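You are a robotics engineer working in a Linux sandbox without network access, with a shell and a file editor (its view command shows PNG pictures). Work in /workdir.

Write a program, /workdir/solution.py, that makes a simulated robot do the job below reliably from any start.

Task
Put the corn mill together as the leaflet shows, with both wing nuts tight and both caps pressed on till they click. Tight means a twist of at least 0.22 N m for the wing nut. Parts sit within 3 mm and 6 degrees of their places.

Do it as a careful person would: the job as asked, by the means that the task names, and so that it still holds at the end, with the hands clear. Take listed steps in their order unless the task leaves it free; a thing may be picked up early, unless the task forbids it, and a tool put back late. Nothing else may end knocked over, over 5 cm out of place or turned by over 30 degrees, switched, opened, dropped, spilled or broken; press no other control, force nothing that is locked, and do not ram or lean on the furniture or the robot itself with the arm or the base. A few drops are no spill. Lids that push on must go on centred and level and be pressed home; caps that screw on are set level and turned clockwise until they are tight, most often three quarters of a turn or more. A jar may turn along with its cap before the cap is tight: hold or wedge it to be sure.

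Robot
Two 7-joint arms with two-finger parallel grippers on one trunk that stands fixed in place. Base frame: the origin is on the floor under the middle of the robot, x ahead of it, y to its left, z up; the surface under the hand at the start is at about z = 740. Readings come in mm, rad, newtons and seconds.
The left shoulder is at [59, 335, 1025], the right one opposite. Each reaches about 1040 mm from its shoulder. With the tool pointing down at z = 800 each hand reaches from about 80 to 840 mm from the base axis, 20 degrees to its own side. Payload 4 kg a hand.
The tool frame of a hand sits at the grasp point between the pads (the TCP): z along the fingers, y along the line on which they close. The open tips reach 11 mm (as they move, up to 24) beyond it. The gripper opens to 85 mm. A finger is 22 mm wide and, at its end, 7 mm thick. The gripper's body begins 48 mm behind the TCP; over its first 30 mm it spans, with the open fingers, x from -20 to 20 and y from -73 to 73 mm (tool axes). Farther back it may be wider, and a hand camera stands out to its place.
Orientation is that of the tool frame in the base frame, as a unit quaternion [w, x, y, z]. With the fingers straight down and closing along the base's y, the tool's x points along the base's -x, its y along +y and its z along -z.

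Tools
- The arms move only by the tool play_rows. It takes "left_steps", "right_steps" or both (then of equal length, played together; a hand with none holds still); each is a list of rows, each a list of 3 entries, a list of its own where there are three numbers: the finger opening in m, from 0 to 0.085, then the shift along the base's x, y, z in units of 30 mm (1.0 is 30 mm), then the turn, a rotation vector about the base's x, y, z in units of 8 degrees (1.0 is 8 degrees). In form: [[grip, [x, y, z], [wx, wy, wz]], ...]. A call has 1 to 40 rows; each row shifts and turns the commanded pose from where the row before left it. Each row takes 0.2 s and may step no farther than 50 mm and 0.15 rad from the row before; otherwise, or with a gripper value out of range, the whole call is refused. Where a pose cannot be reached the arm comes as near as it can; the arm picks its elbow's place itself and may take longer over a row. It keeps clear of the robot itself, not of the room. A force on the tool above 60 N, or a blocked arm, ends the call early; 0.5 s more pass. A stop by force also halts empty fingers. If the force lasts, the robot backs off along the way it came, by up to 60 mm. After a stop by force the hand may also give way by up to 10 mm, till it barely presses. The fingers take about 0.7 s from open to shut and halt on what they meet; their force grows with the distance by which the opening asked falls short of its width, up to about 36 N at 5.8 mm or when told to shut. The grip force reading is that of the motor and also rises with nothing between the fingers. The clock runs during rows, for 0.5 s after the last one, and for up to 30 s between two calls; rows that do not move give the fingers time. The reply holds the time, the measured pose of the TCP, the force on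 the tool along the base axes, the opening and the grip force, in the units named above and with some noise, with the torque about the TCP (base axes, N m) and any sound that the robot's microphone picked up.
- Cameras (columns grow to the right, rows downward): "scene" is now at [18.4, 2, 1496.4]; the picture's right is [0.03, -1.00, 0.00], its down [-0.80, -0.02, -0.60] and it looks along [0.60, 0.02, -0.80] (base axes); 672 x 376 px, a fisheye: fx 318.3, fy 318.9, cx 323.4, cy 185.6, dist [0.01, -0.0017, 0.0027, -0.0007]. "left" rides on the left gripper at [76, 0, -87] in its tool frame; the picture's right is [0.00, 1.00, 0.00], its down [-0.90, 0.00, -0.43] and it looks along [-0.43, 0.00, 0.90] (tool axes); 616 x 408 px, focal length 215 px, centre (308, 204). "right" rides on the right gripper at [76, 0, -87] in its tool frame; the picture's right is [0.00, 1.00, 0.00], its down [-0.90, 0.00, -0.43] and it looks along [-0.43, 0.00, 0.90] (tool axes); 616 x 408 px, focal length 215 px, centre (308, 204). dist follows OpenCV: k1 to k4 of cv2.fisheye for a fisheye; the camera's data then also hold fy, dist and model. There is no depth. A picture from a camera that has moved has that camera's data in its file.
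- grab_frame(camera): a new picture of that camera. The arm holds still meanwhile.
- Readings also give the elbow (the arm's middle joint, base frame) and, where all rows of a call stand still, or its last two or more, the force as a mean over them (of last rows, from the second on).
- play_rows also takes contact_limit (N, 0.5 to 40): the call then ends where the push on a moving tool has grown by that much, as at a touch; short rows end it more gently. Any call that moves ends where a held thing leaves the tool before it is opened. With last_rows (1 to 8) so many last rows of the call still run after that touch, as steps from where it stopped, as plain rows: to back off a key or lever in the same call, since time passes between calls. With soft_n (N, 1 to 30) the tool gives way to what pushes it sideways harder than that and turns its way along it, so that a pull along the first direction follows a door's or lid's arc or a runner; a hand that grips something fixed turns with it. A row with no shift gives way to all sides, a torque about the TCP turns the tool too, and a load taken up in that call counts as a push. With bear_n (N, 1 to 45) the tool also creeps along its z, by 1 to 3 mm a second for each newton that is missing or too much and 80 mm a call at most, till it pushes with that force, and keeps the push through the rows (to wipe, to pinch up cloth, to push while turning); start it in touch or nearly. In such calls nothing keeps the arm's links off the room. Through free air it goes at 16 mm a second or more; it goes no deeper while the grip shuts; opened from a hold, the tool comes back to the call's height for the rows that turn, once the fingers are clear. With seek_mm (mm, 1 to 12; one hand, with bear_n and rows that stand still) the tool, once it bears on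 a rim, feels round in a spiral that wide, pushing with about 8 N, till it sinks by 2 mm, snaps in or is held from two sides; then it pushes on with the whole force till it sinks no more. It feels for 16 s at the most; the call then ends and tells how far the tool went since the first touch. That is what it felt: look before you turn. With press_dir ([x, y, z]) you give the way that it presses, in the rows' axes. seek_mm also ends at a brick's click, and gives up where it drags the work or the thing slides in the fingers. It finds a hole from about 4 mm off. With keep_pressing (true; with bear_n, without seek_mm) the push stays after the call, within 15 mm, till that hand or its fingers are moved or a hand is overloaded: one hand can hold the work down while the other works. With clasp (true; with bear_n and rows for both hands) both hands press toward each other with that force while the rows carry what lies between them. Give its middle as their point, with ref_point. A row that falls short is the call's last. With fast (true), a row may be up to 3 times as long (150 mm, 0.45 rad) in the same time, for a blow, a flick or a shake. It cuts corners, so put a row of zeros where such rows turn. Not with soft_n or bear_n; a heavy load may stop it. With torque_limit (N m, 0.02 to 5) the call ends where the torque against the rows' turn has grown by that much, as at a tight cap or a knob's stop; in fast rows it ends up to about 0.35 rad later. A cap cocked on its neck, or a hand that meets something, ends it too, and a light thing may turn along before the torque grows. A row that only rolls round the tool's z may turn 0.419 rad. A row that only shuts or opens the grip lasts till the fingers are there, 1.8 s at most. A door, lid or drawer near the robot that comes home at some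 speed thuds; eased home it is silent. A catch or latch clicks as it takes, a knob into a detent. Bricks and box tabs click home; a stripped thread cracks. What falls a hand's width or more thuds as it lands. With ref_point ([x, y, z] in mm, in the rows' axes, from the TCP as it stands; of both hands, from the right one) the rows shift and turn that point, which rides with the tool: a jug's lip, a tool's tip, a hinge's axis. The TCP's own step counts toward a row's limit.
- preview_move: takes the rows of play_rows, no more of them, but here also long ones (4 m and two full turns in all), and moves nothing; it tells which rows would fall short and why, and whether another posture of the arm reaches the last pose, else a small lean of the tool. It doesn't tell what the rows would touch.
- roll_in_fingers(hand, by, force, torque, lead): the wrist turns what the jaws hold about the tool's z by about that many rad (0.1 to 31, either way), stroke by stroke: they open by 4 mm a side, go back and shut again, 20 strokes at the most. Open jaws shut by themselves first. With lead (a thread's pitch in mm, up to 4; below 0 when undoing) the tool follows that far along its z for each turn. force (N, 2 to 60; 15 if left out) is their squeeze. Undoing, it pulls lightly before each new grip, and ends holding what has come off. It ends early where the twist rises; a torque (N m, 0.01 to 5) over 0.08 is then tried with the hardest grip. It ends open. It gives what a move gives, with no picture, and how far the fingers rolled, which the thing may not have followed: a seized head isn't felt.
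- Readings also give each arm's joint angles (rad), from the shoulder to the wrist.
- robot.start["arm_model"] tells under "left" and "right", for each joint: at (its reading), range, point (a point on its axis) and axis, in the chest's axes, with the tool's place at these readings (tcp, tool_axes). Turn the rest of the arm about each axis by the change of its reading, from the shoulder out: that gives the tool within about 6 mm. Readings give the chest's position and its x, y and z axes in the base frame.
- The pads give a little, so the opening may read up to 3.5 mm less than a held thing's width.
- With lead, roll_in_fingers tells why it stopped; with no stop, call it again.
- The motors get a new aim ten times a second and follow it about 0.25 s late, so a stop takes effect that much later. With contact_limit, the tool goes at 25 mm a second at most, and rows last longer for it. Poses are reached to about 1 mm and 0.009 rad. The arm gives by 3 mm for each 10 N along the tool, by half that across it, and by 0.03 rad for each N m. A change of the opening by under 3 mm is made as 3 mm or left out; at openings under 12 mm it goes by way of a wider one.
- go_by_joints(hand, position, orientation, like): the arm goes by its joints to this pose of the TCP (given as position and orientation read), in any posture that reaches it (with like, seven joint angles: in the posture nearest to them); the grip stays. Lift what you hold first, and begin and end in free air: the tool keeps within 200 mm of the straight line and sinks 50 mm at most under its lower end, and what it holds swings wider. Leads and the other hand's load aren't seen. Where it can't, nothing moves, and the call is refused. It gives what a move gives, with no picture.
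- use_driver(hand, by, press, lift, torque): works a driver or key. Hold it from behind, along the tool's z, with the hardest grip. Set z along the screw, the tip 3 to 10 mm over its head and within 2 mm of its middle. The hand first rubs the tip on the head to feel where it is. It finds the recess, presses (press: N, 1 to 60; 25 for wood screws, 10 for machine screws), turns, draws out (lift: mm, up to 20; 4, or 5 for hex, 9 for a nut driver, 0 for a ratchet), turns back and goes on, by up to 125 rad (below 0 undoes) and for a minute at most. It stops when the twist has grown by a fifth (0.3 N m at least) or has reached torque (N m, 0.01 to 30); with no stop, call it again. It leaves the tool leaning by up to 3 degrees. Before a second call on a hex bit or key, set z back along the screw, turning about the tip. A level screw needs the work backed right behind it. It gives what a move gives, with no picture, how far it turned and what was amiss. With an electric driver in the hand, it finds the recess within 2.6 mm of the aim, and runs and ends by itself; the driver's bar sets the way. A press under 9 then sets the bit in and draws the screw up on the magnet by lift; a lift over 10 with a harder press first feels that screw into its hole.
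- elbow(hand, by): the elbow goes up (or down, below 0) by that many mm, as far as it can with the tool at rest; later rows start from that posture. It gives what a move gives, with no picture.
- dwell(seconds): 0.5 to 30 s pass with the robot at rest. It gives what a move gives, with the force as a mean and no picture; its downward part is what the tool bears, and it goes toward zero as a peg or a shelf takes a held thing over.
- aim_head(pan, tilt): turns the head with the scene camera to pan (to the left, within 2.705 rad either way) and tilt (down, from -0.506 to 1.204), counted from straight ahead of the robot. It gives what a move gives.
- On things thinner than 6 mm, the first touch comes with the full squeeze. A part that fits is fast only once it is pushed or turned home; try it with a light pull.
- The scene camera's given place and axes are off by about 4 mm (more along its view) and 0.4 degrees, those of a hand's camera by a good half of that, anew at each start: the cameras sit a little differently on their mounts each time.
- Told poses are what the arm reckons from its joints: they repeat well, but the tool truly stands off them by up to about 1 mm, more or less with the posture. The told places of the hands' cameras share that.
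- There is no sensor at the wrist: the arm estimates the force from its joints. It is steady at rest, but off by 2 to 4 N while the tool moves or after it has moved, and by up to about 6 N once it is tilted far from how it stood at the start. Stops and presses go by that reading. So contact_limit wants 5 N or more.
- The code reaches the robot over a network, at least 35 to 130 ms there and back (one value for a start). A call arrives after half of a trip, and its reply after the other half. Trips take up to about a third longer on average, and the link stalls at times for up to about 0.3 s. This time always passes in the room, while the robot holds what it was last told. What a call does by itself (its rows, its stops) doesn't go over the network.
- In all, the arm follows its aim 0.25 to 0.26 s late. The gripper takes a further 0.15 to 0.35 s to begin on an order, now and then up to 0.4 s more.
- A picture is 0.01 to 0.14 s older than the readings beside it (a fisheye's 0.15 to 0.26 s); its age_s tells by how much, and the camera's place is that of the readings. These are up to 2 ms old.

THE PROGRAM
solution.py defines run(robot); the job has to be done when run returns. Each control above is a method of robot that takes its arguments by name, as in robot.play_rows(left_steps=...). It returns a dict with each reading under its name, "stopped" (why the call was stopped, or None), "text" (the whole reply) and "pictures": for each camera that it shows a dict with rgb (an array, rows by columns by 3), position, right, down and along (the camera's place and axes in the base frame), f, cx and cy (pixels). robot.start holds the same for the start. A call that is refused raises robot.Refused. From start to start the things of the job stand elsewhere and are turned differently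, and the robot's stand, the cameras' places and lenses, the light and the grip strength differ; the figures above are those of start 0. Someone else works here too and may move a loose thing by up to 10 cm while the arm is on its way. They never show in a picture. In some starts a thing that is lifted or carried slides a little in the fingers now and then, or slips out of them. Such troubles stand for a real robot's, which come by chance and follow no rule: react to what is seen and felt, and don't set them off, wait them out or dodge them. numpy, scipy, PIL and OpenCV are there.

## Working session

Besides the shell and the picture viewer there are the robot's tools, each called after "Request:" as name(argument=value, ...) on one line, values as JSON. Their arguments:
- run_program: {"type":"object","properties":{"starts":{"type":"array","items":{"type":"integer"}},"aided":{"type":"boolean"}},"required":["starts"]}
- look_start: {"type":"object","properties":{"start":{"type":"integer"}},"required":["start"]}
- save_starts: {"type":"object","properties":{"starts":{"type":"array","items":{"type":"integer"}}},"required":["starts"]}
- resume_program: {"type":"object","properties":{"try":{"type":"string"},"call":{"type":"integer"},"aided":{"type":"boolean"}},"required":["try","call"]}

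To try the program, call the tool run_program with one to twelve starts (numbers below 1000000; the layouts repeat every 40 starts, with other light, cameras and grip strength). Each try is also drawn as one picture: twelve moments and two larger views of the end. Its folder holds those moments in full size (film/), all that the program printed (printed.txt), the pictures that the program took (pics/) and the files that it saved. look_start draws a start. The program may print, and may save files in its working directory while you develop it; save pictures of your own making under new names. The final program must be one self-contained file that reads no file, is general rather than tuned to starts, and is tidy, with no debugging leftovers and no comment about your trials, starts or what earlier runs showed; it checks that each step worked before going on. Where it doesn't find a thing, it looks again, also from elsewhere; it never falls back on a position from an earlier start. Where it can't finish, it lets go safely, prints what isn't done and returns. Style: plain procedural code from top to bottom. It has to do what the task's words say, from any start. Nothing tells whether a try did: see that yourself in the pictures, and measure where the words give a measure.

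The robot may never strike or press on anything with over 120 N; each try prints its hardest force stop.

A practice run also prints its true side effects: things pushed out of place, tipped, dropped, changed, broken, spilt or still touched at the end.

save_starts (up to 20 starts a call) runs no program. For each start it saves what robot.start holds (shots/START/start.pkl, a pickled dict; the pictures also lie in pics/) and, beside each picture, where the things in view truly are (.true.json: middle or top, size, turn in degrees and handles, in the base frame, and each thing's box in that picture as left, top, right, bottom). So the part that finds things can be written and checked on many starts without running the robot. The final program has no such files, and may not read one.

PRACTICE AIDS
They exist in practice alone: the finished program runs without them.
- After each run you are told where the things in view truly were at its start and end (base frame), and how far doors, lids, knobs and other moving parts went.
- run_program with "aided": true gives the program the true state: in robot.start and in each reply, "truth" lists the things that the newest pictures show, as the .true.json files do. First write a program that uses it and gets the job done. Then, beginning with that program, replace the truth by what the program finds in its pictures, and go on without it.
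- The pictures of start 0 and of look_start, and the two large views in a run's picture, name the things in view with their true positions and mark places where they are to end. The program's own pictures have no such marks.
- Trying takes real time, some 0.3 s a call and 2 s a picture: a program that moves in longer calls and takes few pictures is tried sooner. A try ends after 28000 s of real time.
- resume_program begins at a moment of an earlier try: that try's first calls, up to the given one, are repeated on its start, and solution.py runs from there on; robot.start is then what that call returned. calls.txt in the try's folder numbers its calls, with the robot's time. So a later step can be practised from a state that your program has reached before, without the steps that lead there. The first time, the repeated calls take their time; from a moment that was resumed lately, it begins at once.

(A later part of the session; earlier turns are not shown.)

```bash
cd /workdir/dev; cat src/10_parts.py
```

```text
"""Puts the corn mill together in the leaflet's order.

Every part has a small solid model. The models' edges are fitted to the pictures
of the hand cameras to find a part, to see how it sits in the fingers and to see
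that it is home. Lengths are mm, angles degrees, poses 4 x 4 matrices.
"""
import collections
import functools
import itertools
import pickle  # DBG
import re

import cv2
import numpy as np
from scipy.spatial.transform import Rotation

cv2.setNumThreads(1)

TABLE, MAT = 740.0, 750.0
UP = np.array([0.0, 0.0, 1.0])


# ---------------------------------------------------------------- poses

def pose(x=0.0, y=0.0, z=0.0, yaw=0.0, pitch=0.0):
    c, s = np.cos(np.radians(yaw)), np.sin(np.radians(yaw))
    cp, sp = np.cos(np.radians(pitch)), np.sin(np.radians(pitch))
    return np.array([[c * cp, -s, c * sp, x], [s * cp, c, s * sp, y],
                     [-sp, 0, cp, z], [0, 0, 0, 1.0]])


def inverse(frame):
    return np.linalg.inv(frame)


def apply(frame, points):
    return np.asarray(points) @ frame[:3, :3].T + frame[:3, 3]


def shifted(frame, by):
    return pose(*by) @ frame


def turned(frame, rotation_vector, about):
    turn = np.eye(4)
    turn[:3, :3] = cv2.Rodrigues(np.radians(rotation_vector).astype(float))[0]
    turn[:3, 3] = about - turn[:3, :3] @ about
    return turn @ frame


def turn_between(a, b):
    return Rotation.from_matrix(b[:3, :3] @ a[:3, :3].T).as_rotvec(degrees=True)


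def yaw_of(frame):
    return np.degrees(np.arctan2(-frame[0, 1], frame[1, 1]))


def heading_of(frame):
    """Like yaw_of, for a part that may be rolled about its x."""
    return np.degrees(np.arctan2(frame[1, 0], frame[0, 0]))


def roll_of(frame):
    return np.degrees(np.arctan2(frame[2, 1], frame[2, 2]))


def is_lying(frame):
    return frame[2, 2] < 0.8


def wrap(angle, period=360.0):
    return (angle + period / 2) % period - period / 2


def length(vectors):
    return np.sqrt(np.einsum('...i,...i', vectors, vectors))


def unit(vectors):
    return vectors / (length(vectors)[..., None] + 1e-9)


# ---------------------------------------------------------------- solid models

def rod(radius, z0, z1, x=0.0, top=None):
    return {'x': x, 'r': (radius, top or radius), 'z': (z0, z1)}


def slab(corners, z0, z1, top=None):
    corners = np.array([corners, top or corners], float)
    normals = unit(np.roll(corners[0], -1, 0) - corners[0]) @ [[0, -1], [1, 0]]
    return {'corners': corners, 'normals': normals, 'offsets': (normals * corners).sum(2).T, 'z': (z0, z1)}


def oblong(long, wide, x=0.0, y=0.0):
    a, b = long / 2, wide / 2
    return [(x + a, y - b), (x + a, y + b), (x - a, y + b), (x - a, y - b)]


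def block(long, wide, z0, z1, x=0.0, y=0.0):
    return slab(oblong(long, wide, x, y), z0, z1)


def wing(side):
    root, belly, tip = (oblong(long, 3.8, side * x) for long, x in ((4, 6.5), (10.4, 13.6), (6, 13.9)))
    return [slab(root, 2.2, 14.9, belly), slab(belly, 14.9, 19.8, tip)]


def hole(shape):
    return dict(shape, hole=True)


POST_X, PIN_X, WEIGHT_X = 98.0, 90.0, -48.0
OCTAGON = [(115.5, -30), (115.5, 30), (60, 61.5), (-60, 61.5),
           (-115.5, 30), (-115.5, -30), (-60, -61.5), (60, -61.5)]

# The mat's rails, pegs, socket and rest as (x, y, long, wide, high) in its own frame.
FIXTURES = [(-50, -170, 8, 44, 7), (90, -170, 8, 44, 7), (200, -170, 8, 30, 7), (250, -170, 8, 30, 7),
            (-85, -110, 7, 7, 9), (-35, -110, 7, 7, 9), (20, -110, 7, 7, 10), (170, 50, 20, 20, 17),
            (230, 50, 7, 7, 11), (285, 50, 7, 7, 11), (335, 50, 7, 7, 10), (235, -30, 5, 5, 9),
            (320, -30, 8, 30, 15)]

# Each part from the middle of its foot; a hole cuts the shapes that come before it.
SHAPES = {
    'base': [slab(OCTAGON, 0, 15.4), rod(23, 15.4, 22), block(19.7, 19.7, 22, 31),
             rod(3.9, 15.4, 164.5, POST_X), rod(3.9, 15.4, 164.5, -POST_X)],
    'pan': [rod(76, 0, 36), hole(rod(73, 3, 37)), hole(rod(24.6, -1, 3.01))],
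    'bed stone': [rod(49.8, 0, 23.5), rod(12.8, 23.5, 38), hole(rod(7.3, 10, 39))],
    'bush': [rod(11, 12, 20), rod(6.7, 0, 12), hole(rod(5.2, -1, 21))],
    'spindle': [rod(4.9, 0, 110), block(12, 12, 20, 37.5), block(7, 7, 110, 132.5),
                rod(2.8, 132.5, 143.5)],
    'runner stone': [rod(49.9, 0, 23.5), rod(27.3, 23.5, 38), hole(rod(21.2, -1, 39)),
                     rod(13.2, 24, 38), block(44, 8, 24, 38), hole(block(12.8, 12.8, -1, 39))],
    'worm': [rod(11, 2, 26), rod(9.3, 0, 30), hole(rod(5.3, -1, 31))],
    'hopper': [rod(52, 44, 60), rod(32, 14, 44, top=51.5), rod(32, 0, 14), hole(rod(49, 44, 61)),
               hole(rod(29, 14, 44.01, top=49)), hole(rod(29, -1, 14.01))],
    'tube': [rod(8.9, 0, 122), hole(rod(4.9, -1, 123))],
    'bridge': [block(228, 32, 0, 10), hole(rod(7.3, -1, 11)),
               hole(rod(4.6, -1, 11, POST_X)), hole(rod(4.6, -1, 11, -POST_X))],
    'washer': [rod(8, 0, 1.6), hole(rod(4.3, -1, 3))],
    'wing nut': [*wing(1), *wing(-1), rod(8.2, 0, 11.8), hole(rod(4.7, -1, 12))],
    'crank': [block(148, 13.8, 15.2, 22, 26), rod(15.6, 14.5, 33.8, WEIGHT_X), rod(11, 0, 22),
              rod(3.9, 22, 66.5, PIN_X), rod(2.3, 66.5, 75, PIN_X), hole(block(7.4, 7.4, -1, 23))],
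    'black cap': [rod(10.1, 0, 15)],
    'grip': [rod(11.9, 5, 43.8), rod(8, 0, 5), hole(rod(4.2, -1, 45))],
    'blue cap': [rod(7.1, 0, 12.6)],
    'mat': [block(868, 315, TABLE - MAT, 0, y=-60)],
    'fixtures': [block(long, wide, 0, high, x, y) for x, y, long, wide, high in FIXTURES],
    'post': [rod(3.9, 110, 164.5)],
}
SOLIDS = {kind: [shape for shape in SHAPES[kind] if 'hole' not in shape] for kind in SHAPES}


def shape_distance(shape, points):
    z0, z1 = shape['z']
    z = points[..., 2]
    if 'r' in shape:
        flat = np.sqrt((points[..., 0] - shape['x']) ** 2 + points[..., 1] ** 2)
        flat = flat - np.interp(z, shape['z'], shape['r'])
    else:
        share = np.clip((z - z0) / (z1 - z0), 0, 1)
        flat = np.max([points[..., 0] * a + points[..., 1] * b - low - (high - low) * share
                       for (a, b), (low, high) in zip(shape['normals'], shape['offsets'])], 0)
    return np.maximum(flat, np.maximum(z0 - z, z - z1))


def part_distance(kind, points):
    """About how far points of the part's frame are from it; below 0 inside."""
    distance = np.inf
    for shape in SHAPES[kind]:
        if 'hole' in shape:
            distance = np.maximum(distance, -shape_distance(shape, points))
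        else:
            distance = np.minimum(distance, shape_distance(shape, points))
    return distance


def contour(shape, z, spacing, most=36):
    """Points round a shape at the height z, with their outward normals."""
    if 'r' in shape:
        radius = np.interp(z, shape['z'], shape['r'])
        count = int(np.clip(2 * np.pi * radius / spacing, 12, 2 * most))
        angles = np.arange(count) * 2 * np.pi / count
        normals = np.c_[np.cos(angles), np.sin(angles)]
        points = normals * radius + [shape['x'], 0]
    else:
        points, normals = [], []
        low, high = shape['corners']
        corners = low + (high - low) * np.interp(z, shape['z'], (0, 1))
        for a, b, normal in zip(corners, np.roll(corners, -1, 0), shape['normals']):
            count = int(np.clip(length(b - a) / spacing, 4, most))
            points += [a + (b - a) * (i + 1) / (count + 1) for i in range(count)]
            normals += [normal] * count
    return np.c_[points, np.full(len(points), z)], np.c_[normals, np.zeros(len(points))]


def level_edges(kind):
    """Points and directions of the edges that are level when the part stands."""
    heights = sorted({round(z, 1) for shape in SHAPES[kind] for z in shape['z']})
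    found = []
    for shape, z in itertools.product(SHAPES[kind], heights):
        if shape['z'][0] <= z <= shape['z'][1]:
            points, normals = contour(shape, z, 1.8)
            inside = sum(part_distance(kind, points + a * normals + b * UP) < 0
                         for a in (-0.4, 0.4) for b in (-0.15, 0.15))
            found.append(np.c_[points, np.cross(UP, normals)][inside % 2 == 1])
    return np.unique(np.vstack(found).round(3), axis=0)


def upright_edges(kind, eye):
    """Corners and flanks of the part's solids, as seen from eye in its frame."""
    found = [np.zeros((0, 6))]
    for solid in SOLIDS[kind]:
        z0, z1 = solid['z']
        if z1 - z0 < 5:
            continue
        if 'r' in solid:
            middle = np.array([solid['x'], 0])
            toward = eye[:2] - middle
            spread = np.arccos(min(1.0, max(solid['r']) / (length(toward) + 1e-9)))
            angles = np.arctan2(toward[1], toward[0]) + np.array([-spread, spread])
            sides = np.c_[np.cos(angles), np.sin(angles)] if spread > 0.3 else []
            lines = [[middle + side * r for r in solid['r']] for side in sides]
        else:
            lines = zip(*solid['corners'])
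        count = int(min((z1 - z0) / 2.5, 30))
        for low, high in lines:
            a, b = np.r_[low, z0], np.r_[high, z1]
            points = np.linspace(a, b, count + 2)[1:-1]
            if abs(unit(eye - a) @ unit(b - a)) < 0.985:
                found.append(np.c_[points, np.tile(unit(b - a), (count, 1))])
    return np.vstack(found)


def hull_points(kind):
    """Points all over the part's outside and inside its wide hollows, to keep the hand clear of it."""
    found = []
    for shape in SHAPES[kind]:
        z0, z1 = shape['z']
        if 'hole' not in shape:
            found += [contour(shape, z, 6)[0] for z in np.linspace(z0, z1, int((z1 - z0) / 12) + 2)]
        elif min(shape.get('r', [0])) > 25:
            found += [contour(shape, z, 6)[0] for z in (z0 + 1, z1 - 1)]
    return np.vstack(found)


EDGES = {kind: level_edges(kind) for kind in SHAPES}
HULLS = {kind: hull_points(kind) for kind in SHAPES}
HEIGHTS = {kind: HULLS[kind][:, 2].max() for kind in SHAPES}
RADII = {kind: length(HULLS[kind][:, :2]).max() for kind in SHAPES}


@functools.cache
def body_points(kind):
    """Points that fill the part."""
    ranges = [slice(low + 0.9, high, 2.0) for low, high in zip(HULLS[kind].min(0), HULLS[kind].max(0))]
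    points = np.mgrid[ranges].reshape(3, -1).T
    return points[part_distance(kind, points) < 0]


def middle_of(kind, frame):
    return apply(frame, HEIGHTS[kind] / 2 * UP)


def lowest(kind, frame):
    return apply(frame, HULLS[kind])[:, 2].min()


def resting(kind, place, level, roll=0.0):
    """The pose of a part that rests on a level with its middle over place, rolled about its x."""
    frame = pose(*place[:2])
    frame = turned(frame, [roll, 0, 0], middle_of(kind, frame))
    return shifted(frame, (level - lowest(kind, frame)) * UP)


def tip_reach(gap):
    """How far the finger tips reach beyond the TCP; they swing on 57 mm links."""
    return 24 - 57 + np.sqrt(57 ** 2 - (gap / 2 - 6) ** 2)


def hand_boxes(gap):
    """Boxes (x0, y0, z0, x1, y1, z1) round half of the hand and its camera, the finger tip first."""
    tip, inner = tip_reach(gap), gap / 2
    return np.array([
        (-11, inner, tip - 38, 11, inner + 7, tip),
        (-11, inner, tip - 45, 11, inner + 15, tip - 16),
        (-19, inner, -48, 19, inner + 32, tip - 38),
        (-19, min(inner, inner / 2 + 4), -48, 19, min(inner + 48, 73), tip - 50),
        (-20, -73, -78, 20, 73, -48),
        (-38, -73, -105, 38, 73, -78),
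        (-46, -46, -250, 46, 46, -105),
        (-65, -65, -380, 65, 65, -250),
        (61, -15, -118, 99, 15, -82),
        (0, -48, -185, 75, 48, -140)])


def hand_distance(points, gap):
    """About how far points of the tool frame are from the hand."""
    folded = np.array([points[..., 0].ravel(), abs(points[..., 1]).ravel(), points[..., 2].ravel()])
    distances = [np.maximum(box[:3] - folded, folded - box[3:]).max(0) for box in hand_boxes(gap)[..., None]]
    return np.min(distances, 0).reshape(points.shape[:-1])


def hand_depths(tool, gap):
    """The height of the lowest point of each of the hand's boxes."""
    return tool[2, 3] + (hand_boxes(gap).reshape(-1, 2, 3) * tool[2, :3]).min(1).sum(1)
```

```bash
cd /workdir/dev; cat src/30_find.py src/35_stray.py
```

```text
# ---------------------------------------------------------------- finding the parts

# raised: height of its foot over the mat; period: the turn after which it looks the same
# (0 if round); usual: the match of a true fit; circles: telling ones, as (radius, height).
Look = collections.namedtuple('Look', 'count colour raised period usual circles')
LOOKS = {
    'base': Look(1, 'red', 0, 180, 0.65, [(23, 22), (40, 15)]),
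    'bridge': Look(1, 'red', 7, 180, 0.75, [(7.3, 10), (16, 10)]),
    'crank': Look(1, 'red', 0, 360, 0.65, [(11, 22)]),
    'pan': Look(1, None, 0, 0, 0.65, [(75, 36), (24.6, 2)]),
    'hopper': Look(1, None, 0, 0, 0.65, [(51, 60), (29, 5)]),
    'runner stone': Look(1, None, 0, 180, 0.65, [(50, 23.5), (21.2, 38)]),
    'bed stone': Look(1, None, 0, 0, 0.7, [(50, 23.5), (7.3, 38)]),
    'tube': Look(2, 'black', 0, 0, 0.7, [(9, 122), (9, 60)]),
    'worm': Look(1, 'green', 0, 0, 0.7, [(10, 28)]),
    'blue cap': Look(1, 'blue', 0, 0, 0.73, [(7.1, 8)]),
    'black cap': Look(1, 'black', 0, 0, 0.78, [(10, 8)]),
    'grip': Look(1, 'brown', 0, 0, 0.72, [(12, 44)]),
    'bush': Look(2, 'brown', 0, 0, 0.66, [(11, 20)]),
    'wing nut': Look(2, 'brown', 0, 180, 0.48, [(8.2, 11)]),
    'spindle': Look(1, None, 0, 90, 0.4, []),
    'washer': Look(2, None, 7, 0, 0.58, [(8, 1.6), (4.3, 1.6)]),
}

# The rolls at which a part comes to rest when it has fallen over.
ROLLS = {'wing nut': (90, 128), 'bush': (72, 90, 180), 'worm': (90,), 'grip': (90, 180),
         'black cap': (90,), 'blue cap': (90,), 'tube': (90,), 'spindle': (90,)}

# Which of the mat's fixtures are made for which parts: the first places to look at.
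HOLDERS = {'bridge': [(20, -170)], 'washer': [(200, -170), (250, -170)],
           'tube': [(230, 50), (285, 50)], 'spindle': [(170, 50)],
           'bush': [(-85, -110), (-35, -110)], 'worm': [(20, -110)], 'grip': [(335, 50)]}
MAT_CLOUD = np.vstack([contour(shape, shape['z'][1], 2, 300)[0] for shape in SHAPES['mat'] + SHAPES['fixtures']])
CELL = 2.0
FAIR, SURE = 0.55, 0.85
METALS = ('bush', 'wing nut')
SLENDER = ('spindle', 'tube')
CAPS = ('black cap', 'blue cap')
SMALL = ('bush', 'worm', 'wing nut', 'grip', *CAPS)


def colour_map(view, colour):
    """From 0 to 1, how much each pixel has the colour; the bright pixels count as white."""
    if colour not in view['fields']:
        rgb = np.float32(view['rgb']) / 16
        pixels = rgb[::4, ::4].reshape(-1, 3)
        pixels = pixels[pixels.max(1) < 250]
        white = np.median(pixels[pixels.sum(1) >= np.percentile(pixels.sum(1), 75)], 0)
        r, g, b = cv2.split(np.log((rgb + 8) / (white + 8)))
        margin = {'red': lambda: np.minimum(r - 2 * g + b, r - g) - 0.2,
                  'brown': lambda: np.minimum(np.minimum(g - b - 0.2, r - g + 0.05), 2 * g - b - r + 0.25),
                  'green': lambda: np.minimum(g - r - 0.15, g - b),
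                  'blue': lambda: np.minimum(b - g - 0.22, g - r),
                  'black': lambda: (cv2.morphologyEx(r, cv2.MORPH_BLACKHAT, np.ones((71, 71))) - 0.6) / 3
                  }[colour]()
        view['fields'][colour] = packed(np.clip(margin / 0.15, 0, 1))
    return view['fields'][colour]


def colour_share(view, kind, frame, others=()):
    """How much of the part's place in the picture has its colour."""
    points = apply(frame, HULLS[kind][::len(HULLS[kind]) // 60 + 1] * 0.8)
    points = points[in_sight(view, points, others)]
    return sample(colour_map(view, LOOKS[kind].colour), project(view, points)).sum() / max(len(points), 5)


def likeness(views, kind, frame, others=()):
    """About 1 where the pictures show the part at this pose; glare may hide a metal's colour."""
    score = match(views, kind, frame, others) / LOOKS[kind].usual
    if LOOKS[kind].colour:
        least = 0.7 if kind in METALS else 0.2
        score *= min(1.0, least + 2 * max(colour_share(view, kind, frame, others) for view in views))
    return score


def outlook(view, points):
    """How well a view is placed to show points: near, from above and past the hand."""
    pixels, to_eye = project(view, points), view['camera'][:3, 3] - points
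    free = in_frame(view, pixels) & ((pixels[..., 1] < 245) | (view['tool'] is None))
    return free * (view['focal'][0] * to_eye[..., 2] / length(to_eye) ** 2) ** 2


def best_views(views, kind, place, roll=0):
    ends = np.array([place, place + (10 if roll else HEIGHTS[kind]) * UP])
    return sorted(views, key=lambda view: -outlook(view, ends).min())[:3 if LOOKS[kind].circles else 5]


def slender_places(views, kind, region, roll):
    """The places in region (x0, y0, x1, y1), best first, with a thin part's flanks."""
    fits = []
    for place in itertools.product(*(np.arange(region[i] + 25, region[i + 2], 60) for i in (0, 1)), [MAT]):
        near = best_views(views, kind, np.array(place), roll)
        frame = resting(kind, place, MAT, roll)
        frame = search(near, kind, frame, 30, 3, range(0, 180, 4)) if roll else search(near, kind, frame, 30, 2)
        fits.append((likeness(near, kind, frame), np.r_[middle_of(kind, frame)[:2], MAT]))
    return [place for _, place in sorted(fits, key=lambda fit: -fit[0])]


def circle_score(view, kind, radius, plane):
    """For a grid of middles, how well a view shows a level circle with the part's colour."""
    pixels = project(view, plane)
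    reach = int(radius / CELL) + 3
    v, u = np.mgrid[-reach:reach + 1, -reach:reach + 1]
    ring = np.exp(-(np.hypot(u, v) - radius / CELL) ** 2 / 1.2)
    kernel = ring / ring.sum() * np.exp(2j * np.arctan2(v, u))
    field = edge_directions(contrast_image(sample(view['rgb'], pixels)))
    score = cv2.filter2D(field[..., 0], -1, kernel.real) + cv2.filter2D(field[..., 1], -1, kernel.imag)
    if not LOOKS[kind].colour:
        return score
    side = round(0.85 * radius / CELL) * 2 + 1
    share = cv2.blur(sample(colour_map(view, LOOKS[kind].colour), pixels), (side, side))
    return (score + 0.3) * (share + (0.4 if kind in METALS else 0.1))


def circle_scores(views, kind, feet):
    """For a grid of places, how well the pictures show the part's circles and colour there."""
    total, weights = np.zeros(feet.shape[:2]), np.full(feet.shape[:2], 0.03)
    for view, (radius, height) in itertools.product(views, LOOKS[kind].circles):
        eye = view['camera'][:3, 3]
        near = abs(feet[0, :, 1] - eye[1]) < eye[2] - MAT
        if near.any():
            plane = feet[:, near] + height * UP
            weight = outlook(view, plane)
            total[:, near] += weight * circle_score(view, kind, radius, plane)
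            weights[:, near] += weight
    return total / weights


def colour_scores(views, kind, feet):
    """For a grid of places, how much the pictures show the part's colour just over them."""
    plane = feet + 8 * UP
    weights = [outlook(view, plane) for view in views]
    shares = [sample(colour_map(view, LOOKS[kind].colour), project(view, plane)) for view in views]
    return cv2.GaussianBlur(np.sum(np.multiply(weights, shares), 0) / (sum(weights) + 0.03), (0, 0), 3)


def peak_places(views, kind, region, scores):
    """The places in region (x0, y0, x1, y1), best first, that get the highest scores."""
    x, y = np.mgrid[region[0]:region[2]:CELL, region[1]:region[3]:CELL]
    feet = np.dstack([x, y, np.full_like(x, MAT + LOOKS[kind].raised)])
    score = np.maximum(scores(views, kind, feet), scores(views, kind, feet + (TABLE - MAT) * UP))
    peaks = (score == cv2.dilate(score, np.ones((11, 11)))) & (score > 0.04)
    return feet[peaks][np.argsort(-score[peaks])]


def depth_within(place, kind, frame):
    """How far a place lies within a thing's footprint."""
    footprint = cv2.convexHull(np.float32(apply(frame, HULLS[kind])[:, :2]))
    return cv2.pointPolygonTest(footprint, (float(place[0]), float(place[1])), True)


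def is_taken(place, known):
    return any(depth_within(place, *thing) > -4 for thing in known)


def refine_resting(views, kind, frame, others, free=5.0, height=0.0):
    """Like refine, for a part that may shift by free and turn on what it rests on."""
    lying = is_lying(frame)
    turn = 2 * free if lying or LOOKS[kind].period else 0
    slack = [free, free, max(height, 0.5 * lying), 3 * lying, 0, turn]
    return refine(views, kind, frame, slack, others, pose(*middle_of(kind, frame), heading_of(frame)), (3, 2, 1.5))


def colour_search(views, kind, place, span):
    """The pose near place at which a long part covers most of its colour."""
    line = np.arange(-span, span + 0.01, 4)
    shifts = place + np.array([(x, y, 0) for x in line for y in line])
    hull = HULLS[kind][HULLS[kind][:, 2] < 35][::3] * [0.94, 0.8, 1]
    best = (-1.0, None)
    for yaw in range(0, LOOKS[kind].period, 4):
        points = apply(pose(yaw=yaw), hull) + shifts[:, None]
        shares = sum(sample(colour_map(view, LOOKS[kind].colour), project(view, points)).mean(1) for view in views)
        if shares.max() > best[0]:
            best = (shares.max(), pose(*shifts[shares.argmax()], yaw))
    return best[1]


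def hole_evidence(views, kind, frame):
    """Over 0 if views of the foot of a cap at this pose show its dark hole; on its side, under 0 if they show none."""
    rings = [apply(frame, contour(rod(radius, 0, 1), 0, 2)[0]) for radius in (1.3, 2.6, 0.65 * RADII[kind])]
    evidence, least = 0.0, -0.15 * (frame[2, 2] > -0.8)
    for view in views:
        facing = unit(frame[:3, 3] - view['camera'][:3, 3]) @ frame[:3, 2]
        if facing > 0.5 and in_sight(view, rings[-1], []).all():
            *inner, outer = (np.log(sample(view['rgb'], project(view, ring)).mean(1) + 0.05) for ring in rings)
            evidence += np.clip(np.percentile(outer, 20) - np.min(inner) - 0.15, least, 0.2)
    return evidence


def fit_near(views, kind, frame, turns, known):
    """The likeness and pose of a part that rests within a few mm of frame."""
    frame = refine_resting(views, kind, search(views, kind, frame, 8, 2, turns, known), known)
    if kind in CAPS:
        frame = max(frame, frame @ pose(z=HEIGHTS[kind], pitch=180), key=lambda end: hole_evidence(views, kind, end))
    return likeness(views, kind, frame, known), frame


def best_fit(fits):
    return max(fits, key=lambda fit: fit[0])


def levels_at(kind, place, mat):
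    """The heights at which a part may rest: on the mat or its rails, or on the table beside it."""
    depth = np.inf if mat is None else depth_within(place, 'mat', mat)
    return {level for level, possible in ((MAT, depth > -15), (MAT + LOOKS[kind].raised, depth > 0),
                                          (TABLE, depth < 10)) if possible}


def fit_askew(views, kind, fit, known):
    """The better of a fit and the same part raised or tipped, as it is when it rests on something."""
    if is_lying(fit[1]):
        return fit
    slack = [4, 4, 4, 6, 6, 6 * bool(LOOKS[kind].period)]
    frame = refine(views, kind, fit[1], slack, known, pose(*middle_of(kind, fit[1])), (5, 4, 3, 3, 2, 2, 1.5))
    lift = abs(apply(frame, HULLS[kind]) - apply(fit[1], HULLS[kind]))[:, 2].max()
    score = likeness(views, kind, frame, known)
    note('      askew', kind, fit[0], score, lift, frame)  # DBG
    return (score, frame) if lift > 2.5 and score > fit[0] + 0.15 and lowest(kind, frame) > TABLE - 2 else fit


def fit_resting(views, kind, place, known, mat, rolls=(0,)):
    """Like fit_near, for a part turned any way, on the mat or beside it."""
    fits = []
    for level, roll in itertools.product(levels_at(kind, place, mat), rolls):
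        frame = resting(kind, place, level, roll)
        turns = range(0, 360 if roll % 180 else LOOKS[kind].period or 1, 4 if roll and kind in SLENDER else 15)
        if RADII[kind] > 90:
            frame, turns = colour_search(views[:2], kind, frame[:3, 3], 52), (-4, -2, 0, 2, 4)
            frame = search(views, kind, frame, 30, 3, turns, known)
        fits.append(fit_near(views, kind, frame, turns, known))
    return best_fit(fits)


def identify(views, kind, place, known, mat, rolls):
    """Like fit_resting, with a likeness of 0 where another kind of part fits better."""
    views = best_views(views, kind, place, rolls[0])
    score, frame = fit_resting(views, kind, place, known, mat, rolls)
    rivals = [other for other in LOOKS if other != kind and LOOKS[other].colour == LOOKS[kind].colour == 'brown']
    if score > FAIR and any(fit_resting(views, other, place, known, mat)[0] > score for other in rivals):
        return 0.0, frame
    return score, frame


def likely_places(views, kind, region, mat, roll):
    """Places in region (x0, y0, x1, y1) to try, best first, each with a credit for how usual it is."""
    if mat is not None and not roll:
        for holder in HOLDERS.get(kind, []):
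            x, y, z = apply(mat, [*holder, 0])
            if region[0] < x < region[2] and region[1] < y < region[3]:
                yield np.array([x, y, z]), 0.2
    if kind in SLENDER and (roll or not LOOKS[kind].circles):
        places = slender_places(views, kind, region, roll)
    else:
        places = peak_places(views, kind, region, colour_scores if roll else circle_scores)
    for place in places:
        if mat is None or apply(inverse(mat), place)[1] > HULLS['mat'][:, 1].min() - 40:
            yield place, -0.1 if roll else 0.0


def distinct_fits(kind, fits, count):
    """The best count of the fits that are not in each other's way."""
    chosen = []
    for score, frame in sorted(fits, key=lambda fit: -fit[0]):
        if not is_taken(middle_of(kind, frame), [(kind, other) for _, other in chosen]):
            chosen.append((score, frame))
    return chosen[:count]


def find_parts(views, kind, count, region, known, mat=None, fallen=()):
    """The fits of up to count parts of a kind, standing or at the fallen rolls, apart from known things."""
    fits = []
    for rolls in filter(None, [(0,), fallen]):
        places = (likely for likely in likely_places(views, kind, region, mat, rolls[0])
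                  if not is_taken(likely[0], known))
        for place, credit in itertools.islice(places, count + (3 if rolls[0] else 7)):
            score, frame = identify(views, kind, place, known, mat, rolls)
            note('   try', kind, place[:2], round(score, 2), frame)  # DBG
            if score > FAIR and not is_taken(middle_of(kind, frame), known):
                fits = distinct_fits(kind, [*fits, (score + credit, frame)], count)
            if len(fits) == count and fits[-1][0] > SURE:
                return fits
    return fits


# ---------------------------------------------------------------- finding a part that rests on other things

GRID = 3.0
TWO_ENDED = ('tube', 'worm', 'washer', 'bridge')
STEEPEST = {'pan': 45, 'bed stone': 50, 'runner stone': 50, 'hopper': 100, 'spindle': 120, 'washer': 25,
            'tube': 90, 'worm': 90}


def without_known(view, known):
    """A copy of a view in which the edges of known things count for nothing."""
    field = edge_directions(contrast_image(np.float32(view['rgb']) / 4096))
    for thing in known:
        edges = visible_edges(view, *thing, [other for other in known if other is not thing])
        spacing = max(RADII[thing[0]] / 36, 1.5)
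        edges = np.vstack([edges + np.c_[edges[:, 3:] * along, 0 * edges[:, 3:]] for along in np.arange(-spacing, spacing, 0.7)])
        pixels, across = edge_pixels(view, edges, thing[1])
        doubled = np.c_[across[:, 0] ** 2 - across[:, 1] ** 2, 2 * across[:, 0] * across[:, 1]]
        for aside in np.arange(-2, 2.1, 0.67):
            x, y = np.clip(np.rint(pixels + aside * across), 0, np.array(field.shape[1::-1]) - 1).astype(int).T
            field[y, x] *= ((unit(field[y, x]) * doubled).sum(1) < 0.5)[:, None]
    return dict(view, fields={blur: packed(cv2.GaussianBlur(field, (0, 0), blur)) for blur in (0.5, 1.2)})


def relief(points, corner, size):
    """The height of the highest point in each cell of a square grid."""
    cells = np.floor((points[:, :2] - corner) / GRID).astype(int)
    inside = ((cells >= 0) & (cells < size)).all(1)
    heights = np.full((size, size), -np.inf, np.float32)
    np.maximum.at(heights, tuple(cells[inside].T), np.float32(points[inside, 2]))
    return heights


def attitudes(kind, level):
    """The turns about its middle, level ones or tilted ones, at which to look for a part."""
    step = min(np.degrees(8 / max(RADII[kind], HEIGHTS[kind] / 2)), 24)
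    rolls, pitches = (0, *ROLLS.get(kind, ())), (0,)
    if not level and kind in ('crank', 'bridge'):
        pitches = (8, -8, 17, -17, 27, -27)
    elif not level:
        rolls = np.arange(STEEPEST.get(kind, 160), 0, -step)
        pitches = (0, 35, -35) if kind == 'wing nut' else (0,)
    for roll, pitch in itertools.product(rolls, pitches):
        share = 1 if kind in ('crank', 'bridge', 'wing nut') else abs(np.sin(np.radians(roll)))
        for yaw in np.linspace(0, 360, int(360 * share / step) + 1, endpoint=False):
            yield pose(yaw=yaw, pitch=pitch) @ turned(pose(z=-HEIGHTS[kind] / 2), [roll, 0, 0], np.zeros(3))


def resting_shifts(kind, attitude, ground, corner):
    """The shifts that set a part on the ground, a relief, with its weight between the points that bear it."""
    points = apply(attitude, body_points(kind))
    reach = int(abs(points[:, :2]).max() / GRID) + 1
    under = relief(points * [1, 1, -1], -(reach + 0.5) * GRID, 2 * reach + 1)
    x, y = np.nonzero(under > -np.inf)
    x, y = x[::len(x) // 500 + 1], y[::len(x) // 500 + 1]
    size, margin = len(ground) - 80, 40 - reach
    heights = np.lib.stride_tricks.sliding_window_view(ground, (size, size))[x + margin, y + margin]
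    heights = heights.reshape(len(x), -1) + under[x, y, None]
    levels = heights.max(0)
    ways = np.array([pose(yaw=yaw)[:2, 0] for yaw in heading_of(attitude) + np.arange(0, 360, 45)])
    beyond = ways @ ((np.c_[x, y] - reach) * GRID - points[:, :2].mean(0)).T > -GRID
    steady = (np.float32(beyond) @ np.float32(heights > levels - 4.5)).all(0)
    cells = np.mgrid[:size, :size].reshape(2, -1).T
    return np.c_[corner + (cells + 40.5) * GRID, levels][steady]


def fit_freely(views, kind, frame, known):
    """The pose near frame that fits best, at any height and tilt."""
    slack = [4, 4, 4, 8, 8, 8 * bool(LOOKS[kind].period)]
    return refine(views, kind, frame, slack, known, frame @ pose(z=HEIGHTS[kind] / 2), (4, 4, 3, 3, 2, 2, 1.5))


def rough_fits(views, kind, place, ground, corner, level):
    """For each attitude, the score and pose of the best place on the ground."""
    for attitude in attitudes(kind, level):
        shifts = resting_shifts(kind, attitude, ground, corner) - place
        frame, weights = shifted(attitude, place), np.ones(len(shifts))
        if LOOKS[kind].colour and len(shifts):
            points = apply(frame, body_points(kind)[::len(body_points(kind)) // 12]) + shifts[:, None]
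            weights = np.mean([sample(colour_map(view, LOOKS[kind].colour), project(view, points)) for view in views], (0, 2))
            best = np.argsort(-weights)[:300]
            shifts, weights = shifts[best], 0.3 + weights[best]
        if len(shifts):
            edges = [visible_edges(view, kind, frame) for view in views]
            edges = [shown[::len(shown) // 70 + 1] for shown in edges]
            scores = weights * sum(edge_scores(view, shown, frame, shifts, 1.2) for view, shown in zip(views, edges))
            yield scores.max() / max(sum(map(len, edges)), 12), shifted(frame, shifts[scores.argmax()])


def find_astray(views, kind, place, known, mat):
    """Fits of a part near place that may rest on known things or lean on them."""
    scene = [*known, ('mat', mat), ('fixtures', mat)]
    corner, fits = place[:2] - 85 * GRID, []
    ground = relief(np.vstack([apply(frame, body_points(name)) for name, frame in scene]), corner, 170)
    ground, bare = np.maximum(ground + 2, TABLE + 1), [without_known(view, scene) for view in views]
    for level in (True, False):
        rough = sorted(rough_fits(bare, kind, place + 40 * UP, ground, corner, level), key=lambda fit: -fit[0])
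        for _, frame in rough[:8]:
            frame = fit_freely(views, kind, frame, known)
            fits.append((likeness(bare, kind, frame, known), frame))
            note('   astray', kind, _, *fits[-1], likeness(views, kind, frame, known))  # DBG
        if fits and best_fit(fits)[0] > SURE:
            break
    return fits
```

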